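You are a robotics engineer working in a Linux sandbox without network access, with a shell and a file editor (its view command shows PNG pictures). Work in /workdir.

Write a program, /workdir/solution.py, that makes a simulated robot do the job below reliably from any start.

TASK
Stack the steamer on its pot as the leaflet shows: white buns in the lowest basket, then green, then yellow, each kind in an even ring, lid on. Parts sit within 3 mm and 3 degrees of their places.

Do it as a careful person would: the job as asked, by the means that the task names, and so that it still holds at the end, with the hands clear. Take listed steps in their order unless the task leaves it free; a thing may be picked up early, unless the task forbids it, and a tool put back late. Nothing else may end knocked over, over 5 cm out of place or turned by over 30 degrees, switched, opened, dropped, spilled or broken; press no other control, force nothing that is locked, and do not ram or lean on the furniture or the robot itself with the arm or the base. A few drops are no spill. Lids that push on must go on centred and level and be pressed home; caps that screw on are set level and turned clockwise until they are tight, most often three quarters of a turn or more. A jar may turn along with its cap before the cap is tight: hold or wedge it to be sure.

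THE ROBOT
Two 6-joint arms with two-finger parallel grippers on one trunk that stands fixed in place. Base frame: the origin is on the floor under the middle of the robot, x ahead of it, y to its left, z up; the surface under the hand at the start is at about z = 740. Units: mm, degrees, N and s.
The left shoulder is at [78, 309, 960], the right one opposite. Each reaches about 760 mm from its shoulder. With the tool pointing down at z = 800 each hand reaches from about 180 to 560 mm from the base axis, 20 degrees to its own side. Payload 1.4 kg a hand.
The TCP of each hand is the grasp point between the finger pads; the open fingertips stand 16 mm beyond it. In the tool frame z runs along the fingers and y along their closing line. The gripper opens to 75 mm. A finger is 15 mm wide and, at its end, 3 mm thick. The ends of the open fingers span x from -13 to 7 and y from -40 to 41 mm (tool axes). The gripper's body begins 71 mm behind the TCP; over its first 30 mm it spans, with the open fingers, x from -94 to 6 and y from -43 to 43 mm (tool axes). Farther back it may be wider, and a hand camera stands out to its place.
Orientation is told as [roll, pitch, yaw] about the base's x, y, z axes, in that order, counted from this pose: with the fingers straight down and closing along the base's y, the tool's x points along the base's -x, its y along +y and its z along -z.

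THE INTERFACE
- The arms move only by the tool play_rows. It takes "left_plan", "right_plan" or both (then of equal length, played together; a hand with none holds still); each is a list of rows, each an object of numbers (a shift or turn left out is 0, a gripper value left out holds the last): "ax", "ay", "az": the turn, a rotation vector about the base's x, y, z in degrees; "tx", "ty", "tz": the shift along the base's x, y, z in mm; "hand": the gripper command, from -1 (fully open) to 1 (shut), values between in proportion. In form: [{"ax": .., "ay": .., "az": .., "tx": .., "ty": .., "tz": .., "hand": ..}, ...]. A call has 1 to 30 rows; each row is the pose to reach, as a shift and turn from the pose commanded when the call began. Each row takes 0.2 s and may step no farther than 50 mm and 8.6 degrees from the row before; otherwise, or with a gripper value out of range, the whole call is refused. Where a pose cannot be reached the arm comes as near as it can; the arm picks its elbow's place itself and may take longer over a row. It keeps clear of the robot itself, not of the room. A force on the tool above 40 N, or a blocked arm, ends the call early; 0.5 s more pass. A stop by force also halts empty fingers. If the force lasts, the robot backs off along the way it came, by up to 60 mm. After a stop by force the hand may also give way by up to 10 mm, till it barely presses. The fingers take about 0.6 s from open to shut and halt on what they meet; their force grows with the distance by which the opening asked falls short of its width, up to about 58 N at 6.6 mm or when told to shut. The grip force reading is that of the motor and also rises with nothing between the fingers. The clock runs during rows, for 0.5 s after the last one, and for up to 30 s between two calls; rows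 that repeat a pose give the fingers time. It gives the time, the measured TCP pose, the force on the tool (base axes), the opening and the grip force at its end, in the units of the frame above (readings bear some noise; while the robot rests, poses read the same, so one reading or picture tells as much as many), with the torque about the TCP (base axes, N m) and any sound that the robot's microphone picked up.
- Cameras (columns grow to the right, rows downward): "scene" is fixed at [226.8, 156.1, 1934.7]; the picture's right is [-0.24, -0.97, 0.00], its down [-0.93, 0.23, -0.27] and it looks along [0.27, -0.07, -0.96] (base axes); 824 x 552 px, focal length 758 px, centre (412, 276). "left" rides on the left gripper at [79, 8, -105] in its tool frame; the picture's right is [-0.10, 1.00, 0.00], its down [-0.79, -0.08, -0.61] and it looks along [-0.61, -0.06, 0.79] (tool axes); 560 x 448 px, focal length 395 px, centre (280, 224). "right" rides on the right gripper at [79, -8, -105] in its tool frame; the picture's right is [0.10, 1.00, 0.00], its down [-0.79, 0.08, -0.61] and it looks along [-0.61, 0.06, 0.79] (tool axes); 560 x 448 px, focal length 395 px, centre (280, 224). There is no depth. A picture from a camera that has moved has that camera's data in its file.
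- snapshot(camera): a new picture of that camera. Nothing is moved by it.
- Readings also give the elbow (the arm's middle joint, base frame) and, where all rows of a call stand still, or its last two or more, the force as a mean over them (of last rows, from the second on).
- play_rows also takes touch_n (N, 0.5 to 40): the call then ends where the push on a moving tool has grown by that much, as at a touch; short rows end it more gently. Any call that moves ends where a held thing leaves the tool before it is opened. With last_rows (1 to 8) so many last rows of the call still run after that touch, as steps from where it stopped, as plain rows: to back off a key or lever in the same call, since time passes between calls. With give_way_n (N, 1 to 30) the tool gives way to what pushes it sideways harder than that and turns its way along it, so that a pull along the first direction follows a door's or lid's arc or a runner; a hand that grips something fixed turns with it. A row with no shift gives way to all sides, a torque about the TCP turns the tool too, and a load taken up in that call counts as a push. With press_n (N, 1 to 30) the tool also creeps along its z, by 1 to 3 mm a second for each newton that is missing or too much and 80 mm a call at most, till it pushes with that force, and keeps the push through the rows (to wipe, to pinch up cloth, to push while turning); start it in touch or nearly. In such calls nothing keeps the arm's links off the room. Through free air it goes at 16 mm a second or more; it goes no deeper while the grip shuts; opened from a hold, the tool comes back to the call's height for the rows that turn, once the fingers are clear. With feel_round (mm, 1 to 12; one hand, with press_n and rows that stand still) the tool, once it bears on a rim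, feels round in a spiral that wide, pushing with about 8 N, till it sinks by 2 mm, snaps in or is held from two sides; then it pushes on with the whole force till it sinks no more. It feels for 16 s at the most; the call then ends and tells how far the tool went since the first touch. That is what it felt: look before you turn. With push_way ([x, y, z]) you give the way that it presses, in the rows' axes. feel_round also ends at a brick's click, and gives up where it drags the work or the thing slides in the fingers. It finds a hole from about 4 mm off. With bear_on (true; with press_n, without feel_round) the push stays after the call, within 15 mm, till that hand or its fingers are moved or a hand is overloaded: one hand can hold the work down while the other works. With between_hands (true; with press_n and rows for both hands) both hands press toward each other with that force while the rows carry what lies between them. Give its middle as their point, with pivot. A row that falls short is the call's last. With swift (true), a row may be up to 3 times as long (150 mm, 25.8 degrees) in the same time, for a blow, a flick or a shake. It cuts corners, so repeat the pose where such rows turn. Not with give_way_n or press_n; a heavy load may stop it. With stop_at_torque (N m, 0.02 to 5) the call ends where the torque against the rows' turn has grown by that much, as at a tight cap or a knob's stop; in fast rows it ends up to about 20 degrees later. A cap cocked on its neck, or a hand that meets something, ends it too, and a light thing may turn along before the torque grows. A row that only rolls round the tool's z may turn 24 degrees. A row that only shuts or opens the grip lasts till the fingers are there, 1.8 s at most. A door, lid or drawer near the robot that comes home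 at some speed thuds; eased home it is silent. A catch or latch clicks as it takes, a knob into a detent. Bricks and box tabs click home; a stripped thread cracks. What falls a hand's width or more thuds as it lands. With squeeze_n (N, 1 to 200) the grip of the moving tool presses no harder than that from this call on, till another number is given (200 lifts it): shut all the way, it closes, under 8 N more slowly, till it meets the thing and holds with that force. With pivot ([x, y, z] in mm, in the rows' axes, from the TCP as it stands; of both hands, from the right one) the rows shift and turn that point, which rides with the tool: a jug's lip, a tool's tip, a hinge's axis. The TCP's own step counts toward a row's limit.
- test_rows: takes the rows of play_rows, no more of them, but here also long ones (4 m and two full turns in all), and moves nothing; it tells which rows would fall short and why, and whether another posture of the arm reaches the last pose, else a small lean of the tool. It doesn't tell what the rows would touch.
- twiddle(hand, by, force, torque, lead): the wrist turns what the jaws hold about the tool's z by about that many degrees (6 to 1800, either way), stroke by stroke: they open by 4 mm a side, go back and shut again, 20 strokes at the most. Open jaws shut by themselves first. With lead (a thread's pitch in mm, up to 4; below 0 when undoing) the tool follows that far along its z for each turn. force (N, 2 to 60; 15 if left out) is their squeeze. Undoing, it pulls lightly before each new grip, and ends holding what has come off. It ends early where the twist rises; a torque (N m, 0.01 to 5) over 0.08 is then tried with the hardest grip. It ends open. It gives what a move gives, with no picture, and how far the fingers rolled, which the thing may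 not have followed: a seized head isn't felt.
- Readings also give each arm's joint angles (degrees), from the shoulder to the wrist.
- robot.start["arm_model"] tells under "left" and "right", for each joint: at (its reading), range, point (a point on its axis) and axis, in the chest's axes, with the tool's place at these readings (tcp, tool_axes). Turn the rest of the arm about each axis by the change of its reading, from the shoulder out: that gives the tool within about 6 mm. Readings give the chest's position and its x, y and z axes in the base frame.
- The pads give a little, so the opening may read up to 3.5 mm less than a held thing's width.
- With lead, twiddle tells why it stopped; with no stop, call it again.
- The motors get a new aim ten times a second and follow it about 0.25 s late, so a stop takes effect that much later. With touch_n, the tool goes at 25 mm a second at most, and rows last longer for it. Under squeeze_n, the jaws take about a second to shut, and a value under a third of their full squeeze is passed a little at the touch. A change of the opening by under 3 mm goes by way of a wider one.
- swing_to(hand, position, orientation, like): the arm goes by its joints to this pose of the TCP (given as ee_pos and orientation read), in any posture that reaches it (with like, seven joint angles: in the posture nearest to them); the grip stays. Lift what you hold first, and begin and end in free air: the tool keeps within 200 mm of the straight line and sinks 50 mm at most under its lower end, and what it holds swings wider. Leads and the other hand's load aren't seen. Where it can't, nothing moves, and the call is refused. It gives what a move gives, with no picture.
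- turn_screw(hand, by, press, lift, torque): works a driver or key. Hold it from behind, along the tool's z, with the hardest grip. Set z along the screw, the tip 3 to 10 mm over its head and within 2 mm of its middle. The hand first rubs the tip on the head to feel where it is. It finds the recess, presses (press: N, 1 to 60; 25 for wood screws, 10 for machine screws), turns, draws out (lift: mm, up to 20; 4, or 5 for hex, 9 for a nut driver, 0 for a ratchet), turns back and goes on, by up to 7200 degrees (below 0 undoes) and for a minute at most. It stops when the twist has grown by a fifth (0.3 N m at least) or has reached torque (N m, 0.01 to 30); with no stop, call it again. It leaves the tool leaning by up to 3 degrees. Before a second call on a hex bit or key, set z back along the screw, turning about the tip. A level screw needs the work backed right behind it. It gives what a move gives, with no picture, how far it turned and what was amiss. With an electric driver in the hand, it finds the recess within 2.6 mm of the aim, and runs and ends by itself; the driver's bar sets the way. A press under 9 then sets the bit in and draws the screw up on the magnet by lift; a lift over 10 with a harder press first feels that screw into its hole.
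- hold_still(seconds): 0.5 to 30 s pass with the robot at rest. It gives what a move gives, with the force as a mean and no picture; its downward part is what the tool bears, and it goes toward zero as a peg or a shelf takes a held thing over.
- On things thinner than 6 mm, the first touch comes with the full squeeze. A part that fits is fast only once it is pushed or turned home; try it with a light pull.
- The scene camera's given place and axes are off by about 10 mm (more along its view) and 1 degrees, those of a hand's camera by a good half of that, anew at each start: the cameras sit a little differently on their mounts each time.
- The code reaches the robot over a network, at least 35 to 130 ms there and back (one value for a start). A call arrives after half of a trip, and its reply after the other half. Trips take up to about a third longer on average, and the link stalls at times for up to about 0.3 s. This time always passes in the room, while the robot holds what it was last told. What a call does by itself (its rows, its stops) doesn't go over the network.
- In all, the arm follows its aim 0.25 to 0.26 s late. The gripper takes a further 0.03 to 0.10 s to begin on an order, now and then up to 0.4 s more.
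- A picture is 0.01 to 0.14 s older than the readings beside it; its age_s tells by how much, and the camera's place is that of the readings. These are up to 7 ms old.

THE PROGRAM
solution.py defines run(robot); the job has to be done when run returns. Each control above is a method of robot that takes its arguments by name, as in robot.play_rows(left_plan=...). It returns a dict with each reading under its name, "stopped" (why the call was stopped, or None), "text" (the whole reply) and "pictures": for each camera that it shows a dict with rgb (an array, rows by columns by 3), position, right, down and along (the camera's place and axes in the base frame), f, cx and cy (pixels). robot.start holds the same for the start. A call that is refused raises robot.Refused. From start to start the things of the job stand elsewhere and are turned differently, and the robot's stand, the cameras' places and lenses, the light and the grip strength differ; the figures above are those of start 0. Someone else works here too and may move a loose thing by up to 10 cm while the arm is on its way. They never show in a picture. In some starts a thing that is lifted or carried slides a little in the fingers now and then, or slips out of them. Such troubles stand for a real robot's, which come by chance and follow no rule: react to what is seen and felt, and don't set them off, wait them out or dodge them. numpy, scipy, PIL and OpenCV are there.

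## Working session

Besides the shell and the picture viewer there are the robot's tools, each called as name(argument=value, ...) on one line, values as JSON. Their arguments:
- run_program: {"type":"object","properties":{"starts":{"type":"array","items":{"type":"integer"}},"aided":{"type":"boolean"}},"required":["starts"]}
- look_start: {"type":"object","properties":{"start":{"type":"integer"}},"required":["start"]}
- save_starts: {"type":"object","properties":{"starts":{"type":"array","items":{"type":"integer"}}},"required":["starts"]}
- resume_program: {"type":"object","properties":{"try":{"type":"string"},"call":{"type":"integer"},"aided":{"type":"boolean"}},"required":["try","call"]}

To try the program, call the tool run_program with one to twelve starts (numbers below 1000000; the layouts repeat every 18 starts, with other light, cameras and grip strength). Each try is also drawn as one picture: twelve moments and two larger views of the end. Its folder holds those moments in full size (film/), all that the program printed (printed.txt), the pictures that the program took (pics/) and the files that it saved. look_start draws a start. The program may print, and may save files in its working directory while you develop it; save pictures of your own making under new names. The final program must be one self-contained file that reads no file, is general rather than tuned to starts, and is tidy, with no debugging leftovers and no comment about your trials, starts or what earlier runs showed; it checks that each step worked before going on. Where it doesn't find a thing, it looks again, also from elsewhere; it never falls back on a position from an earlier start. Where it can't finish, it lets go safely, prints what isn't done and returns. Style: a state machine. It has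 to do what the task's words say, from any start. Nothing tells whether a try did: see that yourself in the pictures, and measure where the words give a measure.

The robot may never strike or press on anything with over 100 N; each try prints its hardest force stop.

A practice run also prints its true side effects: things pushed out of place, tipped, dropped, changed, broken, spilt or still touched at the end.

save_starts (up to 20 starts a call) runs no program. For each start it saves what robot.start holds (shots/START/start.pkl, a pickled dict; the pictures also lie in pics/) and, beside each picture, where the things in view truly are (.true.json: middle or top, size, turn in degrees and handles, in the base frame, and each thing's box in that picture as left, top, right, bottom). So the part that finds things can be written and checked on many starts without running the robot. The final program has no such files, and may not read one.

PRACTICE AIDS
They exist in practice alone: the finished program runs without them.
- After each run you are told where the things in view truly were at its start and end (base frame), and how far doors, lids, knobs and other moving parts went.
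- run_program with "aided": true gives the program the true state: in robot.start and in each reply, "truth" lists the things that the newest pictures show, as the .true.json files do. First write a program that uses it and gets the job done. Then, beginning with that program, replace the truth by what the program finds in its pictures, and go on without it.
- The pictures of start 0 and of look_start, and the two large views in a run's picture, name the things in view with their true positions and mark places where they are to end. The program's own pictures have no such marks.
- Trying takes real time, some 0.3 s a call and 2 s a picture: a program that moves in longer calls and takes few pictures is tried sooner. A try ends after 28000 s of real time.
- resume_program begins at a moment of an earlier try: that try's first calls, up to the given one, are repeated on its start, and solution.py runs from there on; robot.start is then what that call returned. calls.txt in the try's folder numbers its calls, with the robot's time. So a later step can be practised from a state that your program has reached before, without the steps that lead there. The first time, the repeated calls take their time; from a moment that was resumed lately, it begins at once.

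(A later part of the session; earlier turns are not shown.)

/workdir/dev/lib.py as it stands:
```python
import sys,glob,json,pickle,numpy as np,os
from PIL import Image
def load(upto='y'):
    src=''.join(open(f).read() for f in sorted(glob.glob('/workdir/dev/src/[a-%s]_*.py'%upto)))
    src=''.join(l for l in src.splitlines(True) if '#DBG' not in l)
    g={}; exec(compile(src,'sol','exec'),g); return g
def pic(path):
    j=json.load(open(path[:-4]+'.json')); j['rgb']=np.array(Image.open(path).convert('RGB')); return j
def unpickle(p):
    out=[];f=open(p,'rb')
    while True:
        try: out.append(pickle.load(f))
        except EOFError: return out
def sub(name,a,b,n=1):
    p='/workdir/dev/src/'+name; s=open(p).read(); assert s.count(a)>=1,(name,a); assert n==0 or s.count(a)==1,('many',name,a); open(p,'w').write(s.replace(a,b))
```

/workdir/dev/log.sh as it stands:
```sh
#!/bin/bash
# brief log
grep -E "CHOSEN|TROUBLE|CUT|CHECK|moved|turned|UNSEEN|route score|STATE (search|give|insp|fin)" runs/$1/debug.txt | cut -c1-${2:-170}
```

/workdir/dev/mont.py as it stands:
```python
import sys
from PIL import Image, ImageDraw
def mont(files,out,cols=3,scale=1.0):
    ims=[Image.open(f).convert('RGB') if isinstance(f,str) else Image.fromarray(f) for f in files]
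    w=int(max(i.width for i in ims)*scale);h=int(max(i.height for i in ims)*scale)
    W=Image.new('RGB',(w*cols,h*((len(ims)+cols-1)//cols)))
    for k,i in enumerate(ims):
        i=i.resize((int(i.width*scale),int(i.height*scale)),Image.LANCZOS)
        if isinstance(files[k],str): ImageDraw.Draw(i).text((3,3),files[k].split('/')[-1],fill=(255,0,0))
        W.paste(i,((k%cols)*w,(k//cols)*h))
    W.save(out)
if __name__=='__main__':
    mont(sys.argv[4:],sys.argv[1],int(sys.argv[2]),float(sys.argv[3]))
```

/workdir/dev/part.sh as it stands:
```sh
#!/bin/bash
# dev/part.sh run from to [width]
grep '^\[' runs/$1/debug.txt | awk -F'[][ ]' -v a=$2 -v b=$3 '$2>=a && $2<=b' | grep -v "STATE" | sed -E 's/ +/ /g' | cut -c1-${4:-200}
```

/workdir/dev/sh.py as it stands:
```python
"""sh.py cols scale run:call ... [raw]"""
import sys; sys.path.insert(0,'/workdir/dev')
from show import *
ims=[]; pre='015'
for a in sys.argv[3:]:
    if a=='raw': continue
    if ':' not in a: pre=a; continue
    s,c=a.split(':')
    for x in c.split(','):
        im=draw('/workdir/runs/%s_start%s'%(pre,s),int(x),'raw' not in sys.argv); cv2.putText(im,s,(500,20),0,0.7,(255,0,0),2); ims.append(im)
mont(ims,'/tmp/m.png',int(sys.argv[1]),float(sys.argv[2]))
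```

```bash
cd /workdir; dev/part.sh 015_start46 620 710 220
```

```text
[622 1017 165] look right [ 362. -245. 806.] (63 -31 7) jump [ 0.6 -0.2 1.5] [-0. -0.1 -0. ] y
[623 1019 165] slide [ -0.3 -1.2 -22.7] [-0.2 0.3 0.2] err [-0.9 -1.2 0.6] lag [ 1.6 -0.4 -1.5]
[624 1019 165] slide [ 0.7 1.4 -12.6] [-0. -0.4 0. ] err [ 0.3 -0.9 -0.5] lag [ 1.3 0.6 -1. ]
[625 1020 165] slide [-0.4 1. -7.6] [-0. 0. 0.1] err [ 0.2 -1.4 1.1] lag [ 1. 2. -2.1]
[626 1021 165] slide [-0.2 1.1 -0.8] [ 0. -0. 0.1] err [0.6 0.1 1.9] lag [ 0.5 1.5 -3.8]
[627 1022 165] slide [-0.5 -0.1 -1.4] [ 0.2 0. -0.1] err [0.3 0. 1.6] lag [ 0.3 1.5 -4.9]
[628 1023 165] slide [-0.3 -0. -1.2] [ 0.3 -0. -0.1] err [ 0.3 -0.1 1.4] lag [ 0. 1.6 -5.9]
[629 1023 165] slide [-0.3 0.1 -1. ] [ 0.3 -0. -0.1] err [ 0.2 -0.4 1. ] lag [-0.1 2. -6.5]
[629 1023 165] before grip [ 362.2 -246.4 764.1] (64 -31 7) w 47.8 0.1 F [1.3, 1.9, 2.0] lag [-0.1 2. -6.5] [ 0.2 -0.4 1. ]
[630 1025 165] gripped [ 363.2 -247.3 763.6] (64 -31 7) w 30.4 14.3 F [5.8, 2.3, -0.2] lag [-1.1 2.9 -6. ] ('held', [357.5, -255.4, 754.1])
[631 1026 165] slide [ 0.6 -0.1 40.4] [ 0. -0.1 -0. ] err [-2.1 2. -8.4] lag [1.1 0.9 2.6]
[631 1026 165] set-down yaw 288.0 clear 6.5 tool (-6 59 -0)
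[633 1031 165] hold yellow [ 3.6 -0. 13.3] fit [ 3. 0.2 13. ] 0.52 0.62
[633 1031 166] look right [363. 2. 810.] (-6 59 0) jump [0. 0. 0.] [0. 0. 0.] 
[634 1033 166] slide [ -0.4 -0.7 -22.9] [-0.2 -0.1 -0.2] err [-1.2 -0.9 -1.1] lag [ 0.9 0.7 -2.2]
[635 1034 166] slide [ 1. 0.7 -11.1] [ 0.1 -0.1 0.2] err [-0.5 -0.5 -1.4] lag [ 1.4 1.1 -0.7]
[636 1035 166] slide [ 0.4 0.3 -6.7] [ 0.1 -0.1 0.1] err [0.8 1.9 6. ] lag [ 0.7 -0.8 -6.9]
[637 1036 166] slide [-0.6 -1.4 -4.7] [-0.2 0.4 -0.1] err [1.8 1.5 5.6] lag [ -0.9 -1.7 -11.2]
[638 1037 166] slide [-1.3 -1. -4.4] [-0.3 0.6 -0. ] err [2.4 1.8 5.1] lag [ -2.6 -3. -15.1]
[638 1037 166] set down [364.9 2.9 773. ] (-7 61 0) w 30.4 13.3 F [-3.9, -1.3, 8.2] lag [ -2.6 -3. -15.1] [2.6 1.8 5.3] ('held', [374.6, 1.8, 763.3])
[639 1038 166] slide [-1.5 -1.3 34.7] [0.1 1.4 0.3] err [ -3.2 -2.5 -16.4] lag [ 0.4 -0.7 2. ]
[639 1038 166] TROUBLE the part does not get down to its place 
[640 1039 166] slide [ 0.2 0.1 15.4] [ 0. -0. -0.] err [-0.9 -1.8 -0.9] lag [1.3 1.1 3. ]
[640 1039 167] set-down yaw 288.0 clear 6.5 tool (-6 59 -0)
[640 1039 167] set-down yaw 288.0 clear 6.5 tool (-6 59 -0)
[642 1041 167] hold yellow [ 3.6 -0. 13.3] fit [ 3.2 0.3 12.6] 0.53 0.62
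[642 1041 167] look right [361. 2. 808.] (-6 59 -0) jump [0. 0. 0.] [0. 0. 0.] 
[643 1043 167] slide [ 1. -1.4 -21.2] [-0.2 -0.2 -0.1] err [1.4 0.6 0. ] lag [-0.1 -1.7 -1.8]
[644 1044 167] slide [ -1.6 -0.7 -12.4] [-0.3 0.1 -0.2] err [-1.1 -1.7 -2. ] lag [ 1. -0. 0.4]
[645 1045 167] slide [ 1. 1.6 -6.1] [ 0.4 -0. 0. ] err [ 0.5 -2.4 5.9] lag [ 0.4 2.4 -5.7]
[646 1046 167] slide [-0.4 1.8 -4.5] [0.4 0.1 0.1] err [ 1.2 -1.8 5.5] lag [-0.5 3.7 -9.7]
[647 1047 167] slide [-0.8 1.5 -4.1] [0.7 0.9 0.5] err [ 1.8 -1.1 5.3] lag [ -1.8 4.5 -13.7]
[647 1047 167] set down [364.3 0. 773.2] (-5 61 -2) w 30.3 13.3 F [-2.0, -1.9, 6.8] lag [ -1.8 4.5 -13.7] [ 2. -1.3 5.5] ('held', [374.0, -1.3, 763.5])
[648 1048 167] slide [-0.9 1.6 34.6] [0.9 1.3 0.4] err [ -3.2 1.8 -17. ] lag [1.2 2.5 3.8]
[648 1048 167] TROUBLE the part does not get down to its place 
[649 1049 167] slide [ 0.2 0.1 15.4] [ 0. -0. -0.] err [-0.4 -0.8 0. ] lag [1.6 3.4 3.8]
[649 1049 168] set-down yaw 288.0 clear 6.5 tool (-6 59 -0)
[649 1049 168] set-down yaw 288.0 clear 6.5 tool (-6 59 -0)
[651 1051 168] hold yellow [ 3.6 -0. 13.3] fit [ 2.9 0.5 13.2] 0.52 0.62
[651 1051 168] look right [361. -0. 808.] (-6 59 -0) jump [0. 0. 0.] [0. 0. 0.] 
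[652 1052 169] slide [ 0.7 1. -20.3] [-0.1 -0.4 -0.1] err [-0.2 -0.1 -2.1] lag [1.1 1.2 1.3]
[653 1053 169] slide [ -0. -0.1 -10.2] [ 0. -0.3 -0.2] err [ 1.2 -0.3 0.1] lag [0. 1.5 1.2]
[654 1054 169] slide [-1.2 0.2 -8.3] [0. 0.4 0.5] err [0.5 0.8 5.9] lag [-0.4 0.8 -4.9]
[655 1055 169] slide [-0.3 -0.6 -4.6] [0.1 0.5 0. ] err [2. 0.2 5.6] lag [-2.2 0.9 -9.2]
[656 1056 169] slide [-1.4 -0. -4.4] [0.1 0.8 0. ] err [2.1 0.7 5.3] lag [ -3.6 0.3 -13.2]
[656 1056 169] set down [364.6 1.8 773.2] (-6 60 -0) w 30.3 13.5 F [-1.6, -1.5, 4.9] lag [ -3.6 0.3 -13.2] [2.3 0.7 5.5] ('held', [374.3, 0.7, 763.5])
[657 1058 169] slide [-1.3 -0.2 34.5] [0.1 1.1 0.3] err [ -4.8 -1.8 -17.8] lag [0.9 1.9 5.2]
[657 1058 169] TROUBLE the part does not get down to its place 
[658 1058 169] slide [ 0.2 0.1 15.4] [ 0. -0. -0.] err [-0.2 0.2 1.1] lag [1.1 1.7 4.1]
[658 1058 169] set-down yaw 288.0 clear 6.5 tool (-6 59 -0)
[658 1058 169] set-down yaw 288.0 clear 6.5 tool (-6 59 -0)
[660 1060 169] hold yellow [ 3.6 -0. 13.3] fit [ 4.8 0.2 13.5] 0.51 0.66
[660 1060 170] look right [361. 2. 809.] (-6 59 0) jump [0. 0. 0.] [0. 0. 0.] 
[661 1062 170] slide [ 1.1 -1.2 -21.7] [-0.4 -0.3 -0.3] err [ 1.8 -1.5 -1.5] lag [-0.3 0.5 -0.6]
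[662 1063 170] slide [ -1.9 1.4 -10.8] [0.1 0.3 0.4] err [-0.1 -0.7 -0.4] lag [-0.1 1.2 -0.2]
[663 1064 170] slide [ 0.1 0.6 -7.8] [0.2 0.2 0.2] err [ 0.9 -0.9 5.8] lag [-1. 2.2 -6.2]
[664 1065 170] slide [-0.7 0.7 -4.5] [0.1 0.4 0. ] err [ 1.6 -0.8 5.4] lag [ -2.2 2.9 -10.2]
[665 1066 170] slide [-1.1 0.7 -4.1] [0.3 1. 0.3] err [ 1.9 -0. 5. ] lag [ -3.6 2.8 -14. ]
[665 1066 170] set down [364.4 1.1 772.8] (-6 60 -1) w 30.3 13.9 F [-1.9, -3.0, 5.2] lag [ -3.6 2.8 -14. ] [ 2.1 -0.1 5.2] ('held', [374.1, -0.1, 763.2])
[666 1067 170] slide [-1.1 0.5 34.9] [0.5 1. 0.3] err [ -4.9 2.3 -15.8] lag [1. 0.2 2.3]
[666 1067 170] TROUBLE the part does not get down to its place 
[667 1068 170] slide [ 0.2 0.1 15.4] [ 0. -0. -0.] err [ 0.3 -0.6 -1.3] lag [0.6 0.8 3.6]
[667 1068 170] set-down yaw 288.0 clear 6.5 tool (-6 59 -0)
[667 1068 170] set-down yaw 288.0 clear 6.5 tool (-6 59 -0)
[669 1070 171] hold yellow [ 3.6 -0. 13.3] fit [ 3.5 0.2 12.2] 0.49 0.62
[669 1070 171] look right [362. 3. 810.] (-6 59 0) jump [0. 0. 0.] [0. 0. 0.] 
[670 1072 171] slide [ -0.2 -2. -23. ] [-0.5 -0.1 -0.3] err [ 0. -1.8 -2.5] lag [ 0.1 0.1 -0.8]
[671 1073 171] slide [-0.2 1.7 -9.7] [-0. -0.1 0.1] err [-1.8 -1.5 -1.5] lag [1.9 1.5 0.8]
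[672 1074 171] slide [ 1.7 1.3 -6.6] [ 0.4 -0.2 -0.2] err [ 2. -0.6 5.6] lag [-0.1 2.1 -4.9]
[673 1075 171] slide [-1.5 0.5 -4.3] [0.3 0.4 0.4] err [ 2.3 -0.2 5.5] lag [-1.9 2.2 -9.1]
[674 1076 171] slide [-1.7 0.2 -4.2] [0.2 0.6 0.4] err [ 2.5 -0.2 5.2] lag [ -3.6 2.5 -13. ]
[674 1076 171] set down [365. 0.9 773. ] (-7 60 -0) w 30.3 13.1 F [-1.9, -2.5, 5.9] lag [ -3.6 2.5 -13. ] [ 2.8 -0.3 5.4] ('held', [374.8, -0.3, 763.4])
[675 1077 171] slide [-1.7 0.7 34.7] [0.2 1.3 0.6] err [ -4.4 -0.3 -15.8] lag [0.5 2.5 3.3]
[675 1077 171] TROUBLE the part does not get down to its place 
[676 1078 171] slide [ 0.2 0.1 15.4] [ 0. -0. -0.] err [-0.7 0.1 -0.3] lag [1.2 2.4 3.6]
[676 1078 172] set-down yaw 288.0 clear 6.5 tool (-6 59 -0)
[676 1078 172] set-down yaw 288.0 clear 6.5 tool (-6 59 -0)
[678 1080 172] hold yellow [ 3.6 -0. 13.3] fit [ 4. 0.3 14.3] 0.53 0.66
[678 1080 172] look right [360. 0. 808.] (-6 59 -0) jump [0. 0. 0.] [0. 0. 0.] 
[679 1082 172] slide [ 1.8 0.3 -21.1] [-0.1 -0.5 -0.2] err [2.1 1.5 0.3] lag [ 0.1 -0.9 -2. ]
[680 1083 172] slide [ -2.2 -1.6 -12.7] [-0.5 0.4 -0.2] err [-1.7 -2.2 -1.6] lag [ 1.7 1.2 -0.3]
[681 1084 172] slide [ 1.5 2. -6.5] [ 0.6 -0.5 -0. ] err [ 0.6 -1.9 5.8] lag [ 1. 3.1 -6.2]
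[682 1085 173] slide [-0.5 1.4 -4.4] [0.4 0.3 0.2] err [ 1.4 -1.4 5.3] lag [ 0. 4.2 -10.1]
[683 1086 173] slide [-0.8 1.1 -4. ] [0.6 1.1 0.6] err [ 1.7 -0.7 4.9] lag [ -1.1 4.7 -13.8]
[683 1086 173] set down [3.642e+02 4.000e-01 7.728e+02] (-6 61 -1) w 30.4 13.4 F [-3.5, -1.5, 6.1] lag [ -1.1 4.7 -13.8] [ 2. -0.9 5.2] ('held', [374.0, -0.9, 763.2])
[684 1087 173] slide [-0.8 1.3 35. ] [0.5 1.5 0.5] err [ -2.1 0.8 -16.6] lag [0.6 3.8 3.3]
[684 1087 173] TROUBLE the part does not get down to its place 
[685 1088 173] slide [ 0.2 0.1 15.4] [ 0. -0. -0.] err [-0.9 0.6 -1.5] lag [1.6 3.1 4.9]
[685 1088 173] set-down yaw 288.0 clear 6.5 tool (-6 59 -0)
[685 1088 173] set-down yaw 288.0 clear 6.5 tool (-6 59 -0)
[687 1090 173] hold yellow [ 3.6 -0. 13.3] fit [ 4.7 0.2 14.4] 0.59 0.66
[687 1090 174] look right [362. 1. 809.] (-7 59 0) jump [0. 0. 0.] [0. 0. 0.] 
[688 1092 174] slide [ 0. 0.1 -20.8] [-0.4 -0.3 0.1] err [ 0.4 -0.7 -1.1] lag [-0.1 1.2 -1.5]
[689 1092 174] slide [ -0.6 0.7 -11.3] [-0.1 0. -0.2] err [-1.8 -2. -2. ] lag [1.8 3.1 0.6]
[690 1093 174] slide [ 1.8 1.9 -6.1] [ 0.7 -0.1 0.1] err [-0. -1.8 5.5] lag [ 1.7 4.9 -4.9]
[691 1094 174] slide [-0. 1.3 -4.2] [ 0.5 0.1 -0. ] err [ 1.2 -1.8 5.3] lag [ 0.7 6.3 -8.9]
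[692 1095 174] slide [-0.8 1.4 -4. ] [0.6 0.8 0.3] err [ 2.3 -0.4 4.7] lag [ -1. 6.4 -12.4]
[692 1095 174] set down [3.648e+02 7.000e-01 7.738e+02] (-5 61 -1) w 30.3 10.8 F [-3.2, 0.2, 6.2] lag [ -1. 6.4 -12.4] [ 2.6 -0.5 5. ] ('held', [374.6, -0.5, 763.0])
[693 1096 174] slide [-1.4 1. 35.2] [0.8 1.5 0.4] err [ -2.6 4.5 -14.8] lag [1.3 1.6 2.7]
[693 1096 174] TROUBLE the part does not get down to its place 
[694 1098 174] slide [ 0.2 0.1 15.4] [ 0. -0. -0.] err [ 0.9 -0.5 -0.5] lag [0.3 2.2 3.2]
[694 1098 174] set-down yaw 288.0 clear 9.0 tool (-6 59 -0)
[694 1098 174] set-down yaw 288.0 clear 9.0 tool (-6 59 -0)
[696 1099 174] hold yellow [ 4.6 0.1 13.9] fit [ 5.2 0.2 13.9] 0.63 0.66
[696 1099 175] look right [362. 1. 810.] (-6 59 0) jump [0. 0. 0.] [0. 0. 0.] 
[697 1101 175] slide [ 0.6 0.1 -21.1] [-0.3 -0.3 -0.1] err [ 1.1 0.7 -0.6] lag [-0.3 -0.4 -1.3]
[698 1102 175] slide [ -1.4 -0.8 -11.8] [-0.3 -0.1 -0.1] err [ 0.6 -3.1 -0.1] lag [-1. 2.7 -1.1]
[699 1103 175] slide [-0.8 3. -8. ] [ 0.5 -0.1 0.2] err [ 0.2 -0.9 5.2] lag [-1. 3.7 -6.4]
[700 1104 175] slide [ 0. 0.7 -4. ] [0.4 1. 0.4] err [ 1.6 -1. 4.8] lag [-2.4 4.6 -9.9]
[701 1105 175] slide [-1. 0.9 -3.7] [0.5 0.9 0.2] err [ 2. -0.4 4.6] lag [ -3.8 4.9 -13.4]
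[701 1105 175] set down [3.645e+02 5.000e-01 7.739e+02] (-6 60 -1) w 30.3 10.5 F [-2.4, -1.9, 5.5] lag [ -3.8 4.9 -13.4] [ 2.3 -0.5 4.8] ('held', [374.3, -0.5, 762.8])
[702 1106 175] slide [-1.2 1. 35.3] [0.5 1.2 0.3] err [ -4.9 1.3 -15.7] lag [0.8 3.4 2.7]
[702 1106 175] TROUBLE the part does not get down to its place 
[703 1107 175] slide [ 0.2 0.1 15.4] [ 0. -0. -0.] err [ 0.2 -0.1 -0.9] lag [0.6 3.4 3.6]
[703 1107 176] set-down yaw 288.0 clear 9.5 tool (-6 59 -0)
[703 1107 176] set-down yaw 288.0 clear 9.5 tool (-6 59 -0)
[705 1109 176] hold yellow [ 4.8 0.1 14. ] fit [ 7.1 0.7 17.5] 0.66 0.75
[705 1109 176] look right [361. 0. 811.] (-7 59 0) jump [0. 0. 0.] [0. 0. 0.] 
[706 1111 176] slide [ 0.2 0.3 -18.5] [-0.4 -0.4 -0.1] err [ 1.9 1.2 -1.3] lag [-0.4 -0.5 -1.6]
[707 1112 176] slide [ -2.1 -1.3 -11.1] [-0.4 0.3 -0.1] err [-0.3 -1.5 -0.4] lag [-0.1 0.9 -1.1]
[708 1113 176] slide [ 0.2 1.3 -7.7] [ 0.6 -0.1 0.2] err [ 0.2 -0.9 1.6] lag [-0.3 1.8 -2.8]
[709 1114 176] slide [-0.1 0.6 -1.2] [0.2 0.1 0.1] err [0.4 0.5 1.9] lag [-0.5 1.1 -4.3]
[710 1115 176] slide [-0.2 -0.3 -1.4] [-0. 0.5 0.1] err [1.1 0.5 1.6] lag [-1.4 0.7 -5.4]
```

```bash
cd /workdir; dev/log.sh 015_start46 150 | awk -F'[][ ]' '$2>560' | head -60; python3 dev/sh.py 3 0.9 46:622,633,705,717,719,721
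```

```text
[563 919 150]    moved yellow [508.6 156.8 925.5] [508.6 157.3 928.8]
[581 940 153] CHECK yellow [[-2.5, -1.6, 0.1], [-0.4, 1.0, 0.2], [0.7, 0.3, -1.6]]
[581 940 153] CHOSEN left yellow [507.6 223.1 926.3] tool (-126 -10 0) goal [510.1 224.7 926.2] None
[584 947 154] STATE inspect
[587 952 156] TROUBLE the part was not where it had been seen 
[588 954 156] CHOSEN left yellow [507.6 223.  926.3] tool (54 40 -0) goal [510.1 225.  926. ] None
[591 964 158] STATE inspect
[594 969 159] TROUBLE the part was not where it had been seen 
[595 971 159] CHOSEN left yellow [507.6 223.2 926.3] tool (-126 -10 0) goal [510.1 225.2 926. ] None
[618 1003 163] CHECK yellow [[0.6, -0.1, -0.7], [-0.5, 0.8, 0.5], [0.5, 1.7, -0.0]]
[619 1011 164] CHOSEN right yellow [ 356.  -254.9  754.2] tool (64 -31 7) goal [372.   0. 757.] None
[639 1038 166] TROUBLE the part does not get down to its place 
[648 1048 167] TROUBLE the part does not get down to its place 
[657 1058 169] TROUBLE the part does not get down to its place 
[666 1067 170] TROUBLE the part does not get down to its place 
[675 1077 171] TROUBLE the part does not get down to its place 
[684 1087 173] TROUBLE the part does not get down to its place 
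[693 1096 174] TROUBLE the part does not get down to its place 
[702 1106 175] TROUBLE the part does not get down to its place 
[726 1142 181] CHOSEN left yellow [3.708e+02 1.000e-01 7.569e+02] tool (-0 55 0) goal [372.   0. 757.] None
[750 1182 187] CHOSEN left yellow [372.5   0.  756.9] tool (-42 30 0) goal [544.6 189.9 925.9] None
[771 1214 190]    moved yellow [509.  156.3 926.4] [512.8 157.  905.5]
[771 1214 190] CHECK yellow [[0.5, -0.1, -0.7], [-0.6, 0.0, 0.3], [0.4, 1.8, 0.2], [1.6, 1.2, -13.7]]
[771 1214 191] CHOSEN left yellow [511.1 156.7 912.2] tool (-54 35 0) goal [388.  16. 757.] None
[774 1224 192]    moved yellow [511.1 156.7 912.2] [508.  157.7 929.2]
[794 1252 195] CHOSEN left yellow [389.4  15.3 756.6] tool (-42 40 0) goal [509.4 155.4 926. ] None
[813 1281 198] CHECK yellow [[-0.8, 0.3, 0.3], [-1.4, 1.4, 0.2], [0.8, 0.5, -0.8], [0.4, 2.0, 0.1]]
[813 1281 198] CHOSEN left yellow [508.  156.7 926.1] tool (-54 40 0) goal [509.4 155.3 926. ] None
[816 1289 199] STATE inspect
[819 1293 199] TROUBLE the part was not where it had been seen 
[820 1295 200] CHOSEN left yellow [508.  156.6 926.5] tool (-84 53 0) goal [509.4 155.3 925.9] None
[846 1328 203] CHECK yellow [[0.5, 2.2, 0.1], [-0.8, 0.5, 0.4], [1.0, 0.5, -0.7], [1.1, -2.0, 0.3]]
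[846 1328 203] CHOSEN left yellow [510.4 153.2 926.1] tool (-54 45 0) goal [509.4 155.2 925.9] None
[849 1336 204] STATE inspect
[852 1341 205] TROUBLE the part was not where it had been seen 
[853 1343 206] CHOSEN left yellow [510.4 153.2 926.4] tool (-84 30 0) goal [509.4 155.2 925.8] None
[872 1369 208] CHECK yellow [[0.7, 0.5, -0.6], [0.6, 2.0, 0.1], [-0.8, 0.3, 0.6], [0.1, 0.4, 0.1]]
[872 1369 209] CHOSEN left lid [564.6 564.9 768.1] tool (86 -0 -25) goal [510.  189.6 972.8] -0.41053031234424575
[876 1382 209] STATE inspect
[879 1387 210]    moved lid [564.6 564.9 768.1] [570.4 567.7 769.8]
[879 1387 210] TROUBLE the part was not where it had been seen 
[880 1389 211] CHOSEN left lid [569.8 567.4 768.2] tool (87 30 -40) goal [510.  189.6 972.8] -0.41398793301838843
[883 1395 211] STATE inspect
[886 1400 213] TROUBLE the part was not where it had been seen 
[887 1402 213] CHOSEN left lid [567.5 567.1 768.2] tool (-93 30 40) goal [510.  189.6 972.8] -0.39342417210161496
[918 1448 220] CHECK lid True [-0.1  0.8 -0.6] from pot [-0.3  0.8] -0.3 [0. 0. 1.]
[918 1448 220] STATE finishTraceback (most recent call last):
  File "/workdir/dev/sh.py", line 10, in <module>
    im=draw('/workdir/runs/%s_start%s'%(pre,s),int(x),'raw' not in sys.argv); cv2.putText(im,s,(500,20),0,0.7,(255,0,0),2); ims.append(im)
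  File "/workdir/dev/show.py", line 20, in draw
    v,V=getview(folder,call); im=v.rgb.astype(np.uint8).copy()
        ~~~~~~~^^^^^^^^^^^^^
  File "/workdir/dev/show.py", line 12, in getview
    F=files(folder); V={v['call']:v for v in unpickle(folder+'/views.pkl')}[call]
                       ~~~~~~~~~~~~~~~~~~~~~~~~~~~~~~~~~~~~~~~~~~~~~~~~~~~~^^^^^^
KeyError: 717
```

View /tmp/m.png

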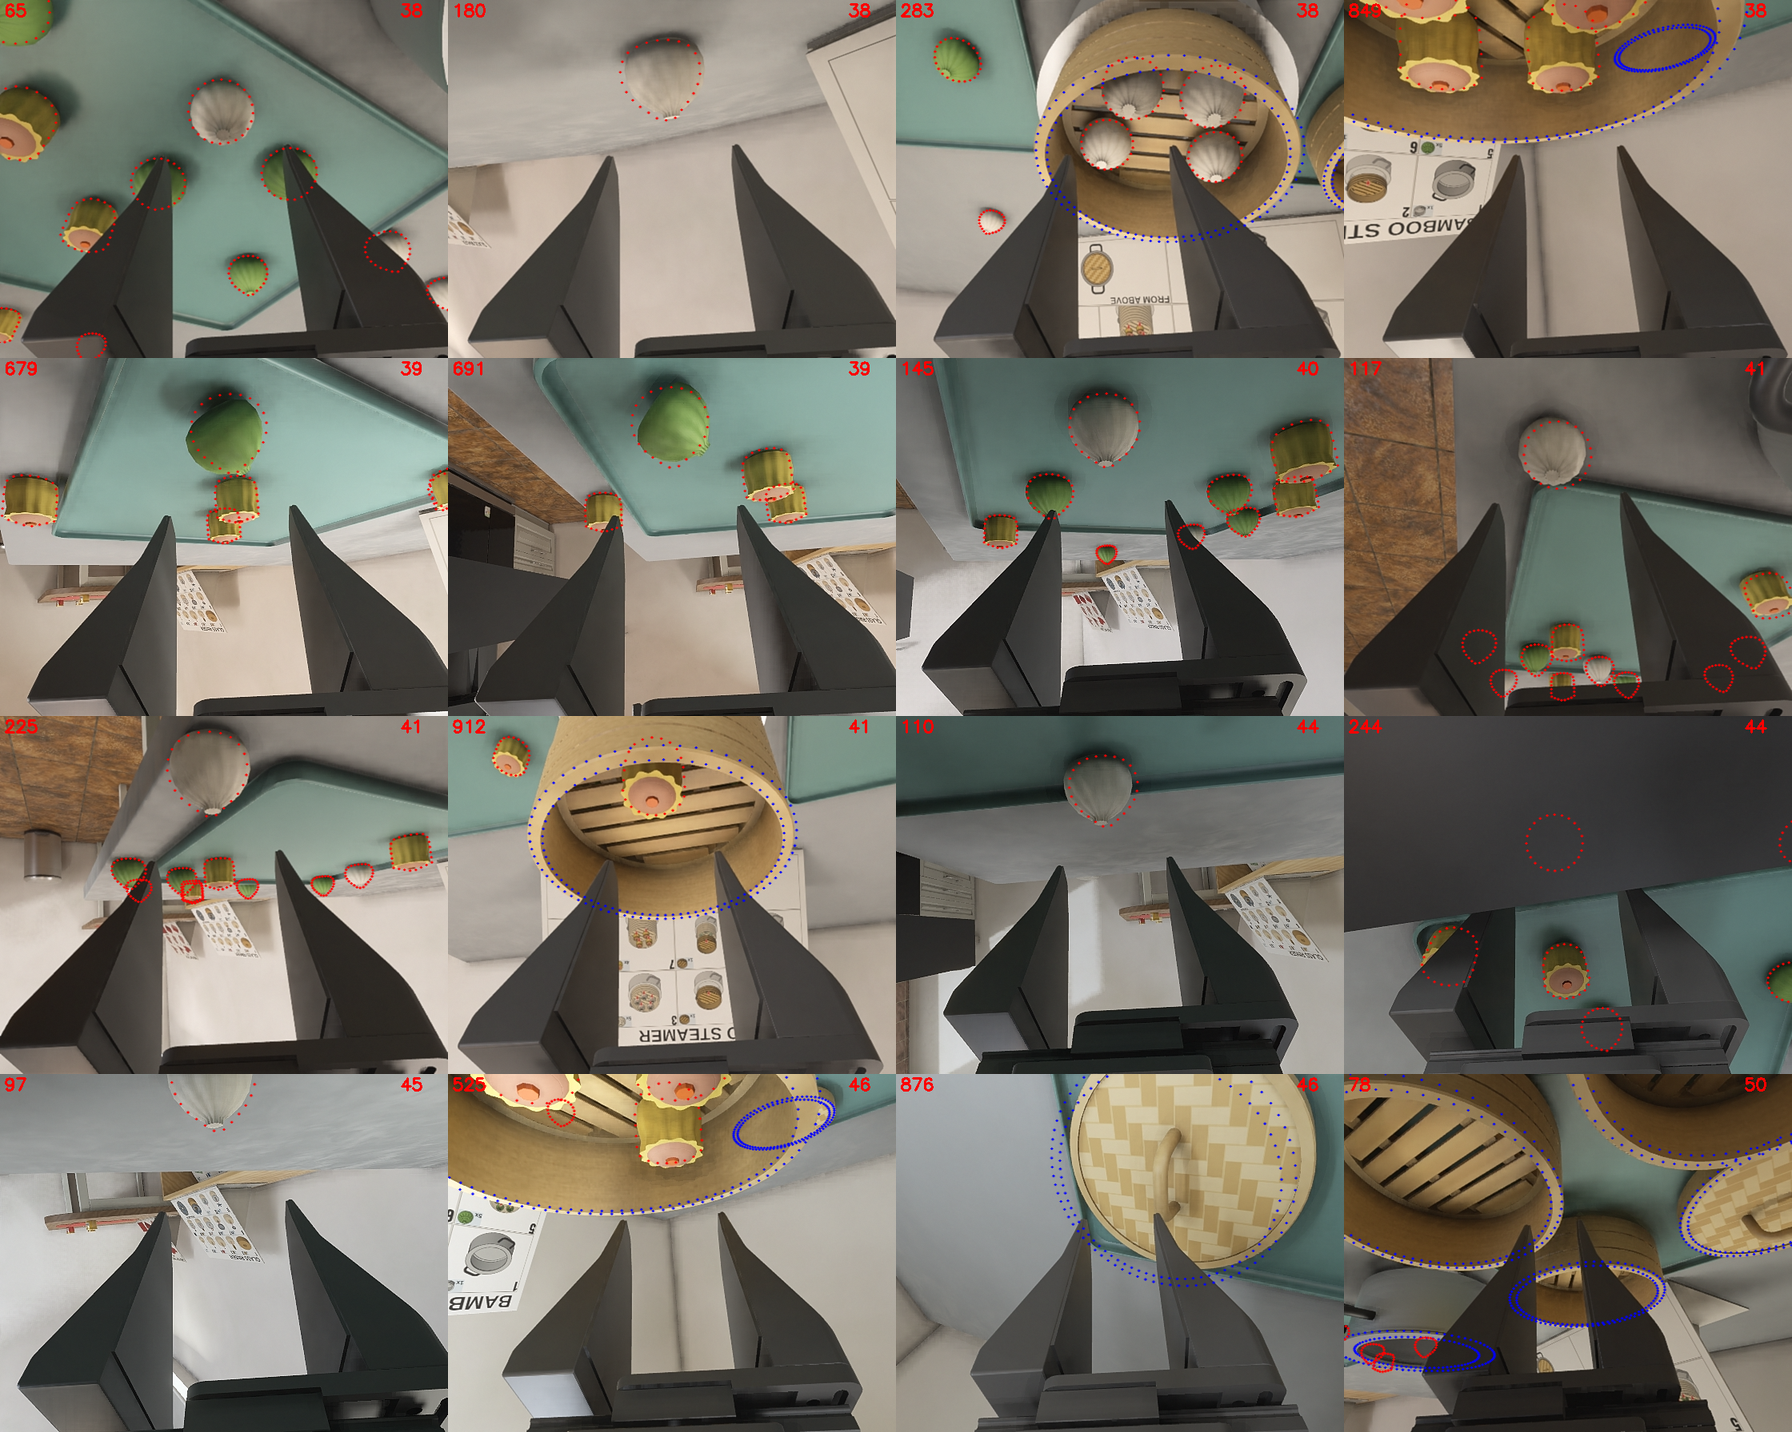

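```bash
cd /workdir; python3 dev/sh.py 3 0.9 46:622,633,705,771,813,883
```

```text
(no output)
```

View /tmp/m.png

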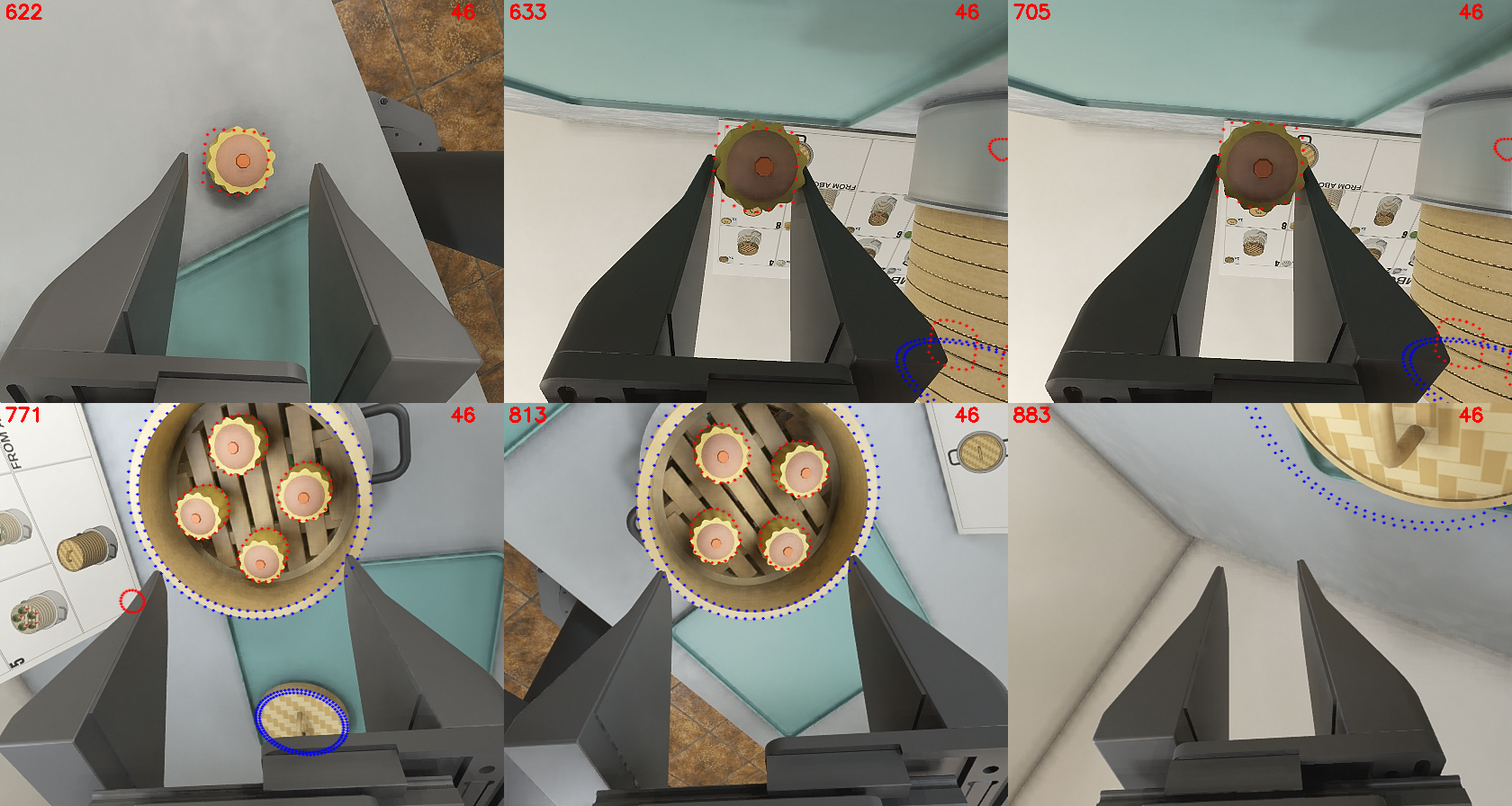

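```bash
cd /workdir; for s in 38 39 40 41 44 45 46 48 50 51 52 53; do echo "== $s"; grep -hE " axis |SOUND|left the tool|not in the hand|slipped" runs/015_start$s/debug.txt | sed -E 's/ +/ /g' | cut -c1-130; done; python3 - <<'E'
import sys; sys.path.insert(0,'/workdir/dev')
from show import *
V=unpickle('/workdir/runs/015_start39/views.pkl')
v=[x for x in V if x['call']==679][0]
for t in v['truth']: print(t)
E
```

```text
== 38
[343 545 128] axis white upright 0.63 tipped 0.39 [-0.72 0. -0.69]
[483 800 199] axis white upright 0.74 tipped 0.56 [ 0.51 0.51 -0.69]
[547 897 215] axis green upright 0.78 tipped 0.5 [ 0.62 -0.36 -0.69]
== 39
[115 204 58] axis white upright 0.72 tipped 0.38 [ 0.72 0. -0.69]
[354 614 137] CUT left stopped in row 9 (left hand): the held thing left the tool; the commanded pose is now the measured one [] 2
[364 636 140] axis green upright 0.49 tipped 0.77 [ 0.69 -0.19 -0.69]
[647 1118 217] axis green upright 0.42 tipped 0.74 [ 0.19 0.69 -0.69]
[676 1182 229] axis green upright 0.47 tipped 0.45 [ 0.62 0.36 -0.69]
[688 1207 236] axis green upright 0.46 tipped 0.43 [ 0.36 -0.62 -0.69]
== 40
[67 117 36] axis white upright 0.63 tipped 0.35 [-0.62 0.36 -0.69]
[259 452 91] axis green upright 0.78 tipped 0.48 [ 0.51 -0.51 -0.69]
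[623 1059 203] axis yellow upright 0.53 tipped 0.49 [ 0.26 -0.97 0. ]
[628 1070 206] axis yellow upright 0.63 tipped 0.53 [0.5 0.87 0. ]
[788 1359 242] axis yellow upright 0.63 tipped 0.53 [0. 1. 0.]
[793 1372 244] axis yellow upright 0.64 tipped 0.51 [ 0.5 -0.87 0. ]
== 41
[108 178 43] axis white upright 0.73 tipped 0.41 [ 0.69 -0.19 -0.69]
[113 189 46] axis white upright 0.67 tipped 0.53 [ 0.72 0. -0.69]
[800 1332 225] axis yellow upright 0.64 tipped 0.47 [ 0.1 -0.36 -0.93]
[805 1342 226] axis yellow upright 0.62 tipped 0.45 [0.26 0.97 0. ]
[883 1470 242] axis yellow upright 0.63 tipped 0.51 [ 0.97 -0.26 0. ]
[942 1572 256] axis yellow upright 0.63 tipped 0.46 [ 0.32 -0.19 -0.93]
[948 1589 259] axis yellow upright 0.64 tipped 0.5 [ 0.36 -0.1 -0.93]
[1085 1869 351] axis yellow upright 0.64 tipped 0.47 [ 0.36 -0.1 -0.93]
[1091 1885 353] axis yellow upright 0.67 tipped 0.49 [ 0.32 -0.19 -0.93]
[1096 1896 356] axis yellow upright 0.63 tipped 0.51 [ 0.5 -0.87 0. ]
[1434 2465 468] axis yellow upright 0.65 tipped 0.48 [ 0.97 -0.26 0. ]
[1439 2475 471] axis yellow upright 0.63 tipped 0.5 [0.26 0.97 0. ]
[1444 2489 473] axis yellow upright 0.65 tipped 0.52 [ 0.97 -0.26 0. ]
[1450 2504 476] axis yellow upright 0.68 tipped 0.51 [ 0.37 0. -0.93]
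== 44
[88 155 41] axis white upright 0.59 tipped 0.39 [-0. -0.72 -0.69]
[222 382 85] axis white upright 0.68 tipped 0.42 [ 0.51 0.51 -0.69]
[276 516 211] axis white upright 0.75 tipped 0.43 [-0.19 -0.69 -0.69]
[330 647 326] axis white upright 0.8 tipped 0.44 [-0.36 0.62 -0.69]
[489 954 391] axis white upright 0.79 tipped 0.43 [-0.19 0.69 -0.69]
[642 1243 543] axis white upright 0.73 tipped 0.55 [ 0.51 -0.51 -0.69]
[659 1282 548] axis white upright 0.7 tipped 0.39 [ 0.69 -0.19 -0.69]
[674 1311 554] axis white upright 0.72 tipped 0.38 [ 0.62 -0.36 -0.69]
[679 1322 557] axis white upright 0.75 tipped 0.43 [-0.51 0.51 -0.69]
[684 1332 560] axis white upright 0.66 tipped 0.35 [ 0. 0.72 -0.69]
[826 1566 616] axis white upright 0.78 tipped 0.45 [-0.51 0.51 -0.69]
[879 1691 745] axis white upright 0.74 tipped 0.43 [-0.19 0.69 -0.69]
== 45
[64 110 35] axis white upright 0.71 tipped 0.41 [ 0.51 -0.51 -0.69]
[240 371 71] axis green upright 0.75 tipped 0.47 [ 0.69 -0.19 -0.69]
[640 1004 153] TROUBLE the part is not in the hand 
[641 1006 153] CUT left stopped in row 2 (left hand): the held thing left the tool; the commanded pose is now the measured one [] 
== 46
[500 803 135] axis yellow upright 0.39 tipped 0.49 [0.5 0.87 0. ]
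[726 1142 181] axis yellow upright 0.47 tipped 0.53 [-1. 0. 0.]
[750 1182 186] axis yellow upright 0.61 tipped 0.48 [0.97 0.26 0. ]
[794 1252 195] axis yellow upright 0.55 tipped 0.55 [1. 0. 0.]
== 48
[67 129 43] axis white upright 0.76 tipped 0.5 [ 0.69 0.19 -0.69]
[289 515 107] axis green upright 0.78 tipped 0.51 [ 0.62 -0.36 -0.69]
[373 658 130] TROUBLE the part is not in the hand 
[391 704 144] axis green upright 0.76 tipped 0.52 [-0.19 0.69 -0.69]
[397 721 145] axis green upright 0.25 tipped 0.77 [ 0. 0.72 -0.69]
[593 1049 205] axis green upright 0.44 tipped 0.4 [ 0.69 -0.19 -0.69]
[763 1330 249] axis green upright 0.74 tipped 0.53 [ 0.51 -0.51 -0.69]
[768 1340 252] axis green upright 0.76 tipped 0.56 [ 0.36 -0.62 -0.69]
[773 1354 254] axis green upright 0.73 tipped 0.58 [ 0.36 0.62 -0.69]
[778 1365 257] axis green upright 0.78 tipped 0.54 [ 0.62 0.36 -0.69]
[783 1376 259] axis green upright 0.5 tipped 0.38 [ 0.69 -0.19 -0.69]
[1003 1743 319] axis green upright 0.21 tipped 0.5 [-0.19 0.69 -0.69]
[1110 1929 359] axis yellow upright 0.65 tipped 0.5 [ 0.87 -0.5 0. ]
[1426 2476 434] axis yellow upright 0.63 tipped 0.51 [-0. -0.37 -0.93]
[1431 2487 437] axis yellow upright 0.63 tipped 0.51 [ 0.36 -0.1 -0.93]
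[1437 2505 440] axis yellow upright 0.67 tipped 0.49 [ 0.36 -0.1 -0.93]
[1443 2521 442] axis yellow upright 0.63 tipped 0.5 [-0.1 -0.36 -0.93]
== 50
[122 227 69] axis white upright 0.66 tipped 0.36 [-0.19 0.69 -0.69]
[128 243 71] axis white upright 0.71 tipped 0.37 [ 0.51 -0.51 -0.69]
[394 667 143] axis green upright 0.72 tipped 0.55 [ 0.72 0. -0.69]
[843 1376 224] axis yellow upright 0.61 tipped 0.48 [ 0.97 -0.26 0. ]
[848 1388 227] axis yellow upright 0.61 tipped 0.5 [0. 1. 0.]
[853 1400 228] axis yellow upright 0.62 tipped 0.47 [ 0.37 0. -0.93]
[859 1415 231] axis yellow upright 0.64 tipped 0.5 [0.71 0.71 0. ]
== 51
[329 561 132] axis green upright 0.71 tipped 0.61 [ 0.36 -0.62 -0.69]
== 52
[102 189 60] axis white upright 0.75 tipped 0.43 [ 0.69 -0.19 -0.69]
[303 518 111] axis white upright 0.76 tipped 0.4 [ 0.51 0.51 -0.69]
[485 823 156] TROUBLE the part is not in the hand 
[497 850 160] axis green upright 0.81 tipped 0.61 [ 0.51 -0.51 -0.69]
[629 1084 220] axis green upright 0.83 tipped 0.61 [ 0.19 0.69 -0.69]
[656 1146 245] axis green upright 0.87 tipped 0.62 [ 0.62 -0.36 -0.69]
[683 1208 269] axis green upright 0.83 tipped 0.61 [ 0.62 -0.36 -0.69]
[710 1267 290] axis green upright 0.83 tipped 0.61 [ 0.62 -0.36 -0.69]
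== 53
[67 124 43] axis white upright 0.58 tipped 0.41 [ 0.51 -0.51 -0.69]
[202 343 83] axis white upright 0.67 tipped 0.38 [ 0.72 0. -0.69]
[259 438 101] axis green upright 0.72 tipped 0.49 [ 0.36 -0.62 -0.69]
{'name': 'steamer pot', 'centre': [464.0, 90.0, 777.0], 'size': [162.0, 231.0, 75.0], 'yaw': -90.0, 'tilt': 0, 'foot_top_z': [740.0, 815.0]}
{'name': 'bamboo basket', 'centre': [465.0, 90.0, 835.0], 'size': [140.0, 140.0, 54.0], 'yaw': -91.0, 'tilt': 0, 'foot_top_z': [808.0, 862.0]}
{'name': 'pork bun', 'centre': [434.0, 112.0, 833.0], 'size': [34.0, 33.0, 29.0], 'yaw': 139.0, 'tilt': 0, 'foot_top_z': [819.0, 848.0]}
{'name': 'pork bun', 'centre': [503.0, 89.0, 833.0], 'size': [34.0, 33.0, 29.0], 'yaw': -89.0, 'tilt': 0, 'foot_top_z': [819.0, 848.0]}
{'name': 'pork bun', 'centre': [477.0, 127.0, 833.0], 'size': [34.0, 33.0, 29.0], 'yaw': -118.0, 'tilt': 0, 'foot_top_z': [819.0, 848.0]}
{'name': 'pork bun', 'centre': [475.0, 53.0, 833.0], 'size': [34.0, 33.0, 29.0], 'yaw': -42.0, 'tilt': 0, 'foot_top_z': [819.0, 848.0]}
{'name': 'bamboo basket', 'centre': [466.0, 90.0, 882.0], 'size': [140.0, 140.0, 54.0], 'yaw': -92.0, 'tilt': 0, 'foot_top_z': [855.0, 909.0]}
{'name': 'spinach bun', 'centre': [438.0, 68.0, 880.0], 'size': [34.0, 33.0, 29.0], 'yaw': 51.0, 'tilt': 0, 'foot_top_z': [866.0, 895.0]}
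{'name': 'spinach bun', 'centre': [478.0, 53.0, 880.0], 'size': [34.0, 33.0, 29.0], 'yaw': -55.0, 'tilt': 0, 'foot_top_z': [866.0, 895.0]}
{'name': 'spinach bun', 'centre': [440.0, 113.0, 880.0], 'size': [34.0, 33.0, 29.0], 'yaw': -79.0, 'tilt': 0, 'foot_top_z': [866.0, 895.0]}
{'name': 'spinach bun', 'centre': [482.0, 124.0, 880.0], 'size': [34.0, 33.0, 29.0], 'yaw': -55.0, 'tilt': 0, 'foot_top_z': [866.0, 895.0]}
{'name': 'spinach bun', 'centre': [326.0, -61.0, 762.0], 'size': [34.0, 33.0, 29.0], 'yaw': -77.0, 'tilt': 54, 'foot_top_z': [734.0, 789.0]}
{'name': 'bamboo basket', 'centre': [512.0, 310.0, 771.0], 'size': [140.0, 140.0, 54.0], 'yaw': -37.0, 'tilt': 0, 'foot_top_z': [744.0, 798.0]}
{'name': 'open dumpling', 'centre': [413.0, -203.0, 759.0], 'size': [32.0, 31.0, 30.0], 'yaw': -3.0, 'tilt': 0, 'foot_top_z': [744.0, 774.0]}
{'name': 'open dumpling', 'centre': [526.0, -51.0, 759.0], 'size': [32.0, 31.0, 30.0], 'yaw': -30.0, 'tilt': 0, 'foot_top_z': [744.0, 774.0]}
{'name': 'open dumpling', 'centre': [254.0, -196.0, 755.0], 'size': [32.0, 31.0, 30.0], 'yaw': -47.0, 'tilt': 0, 'foot_top_z': [740.0, 770.0]}
```

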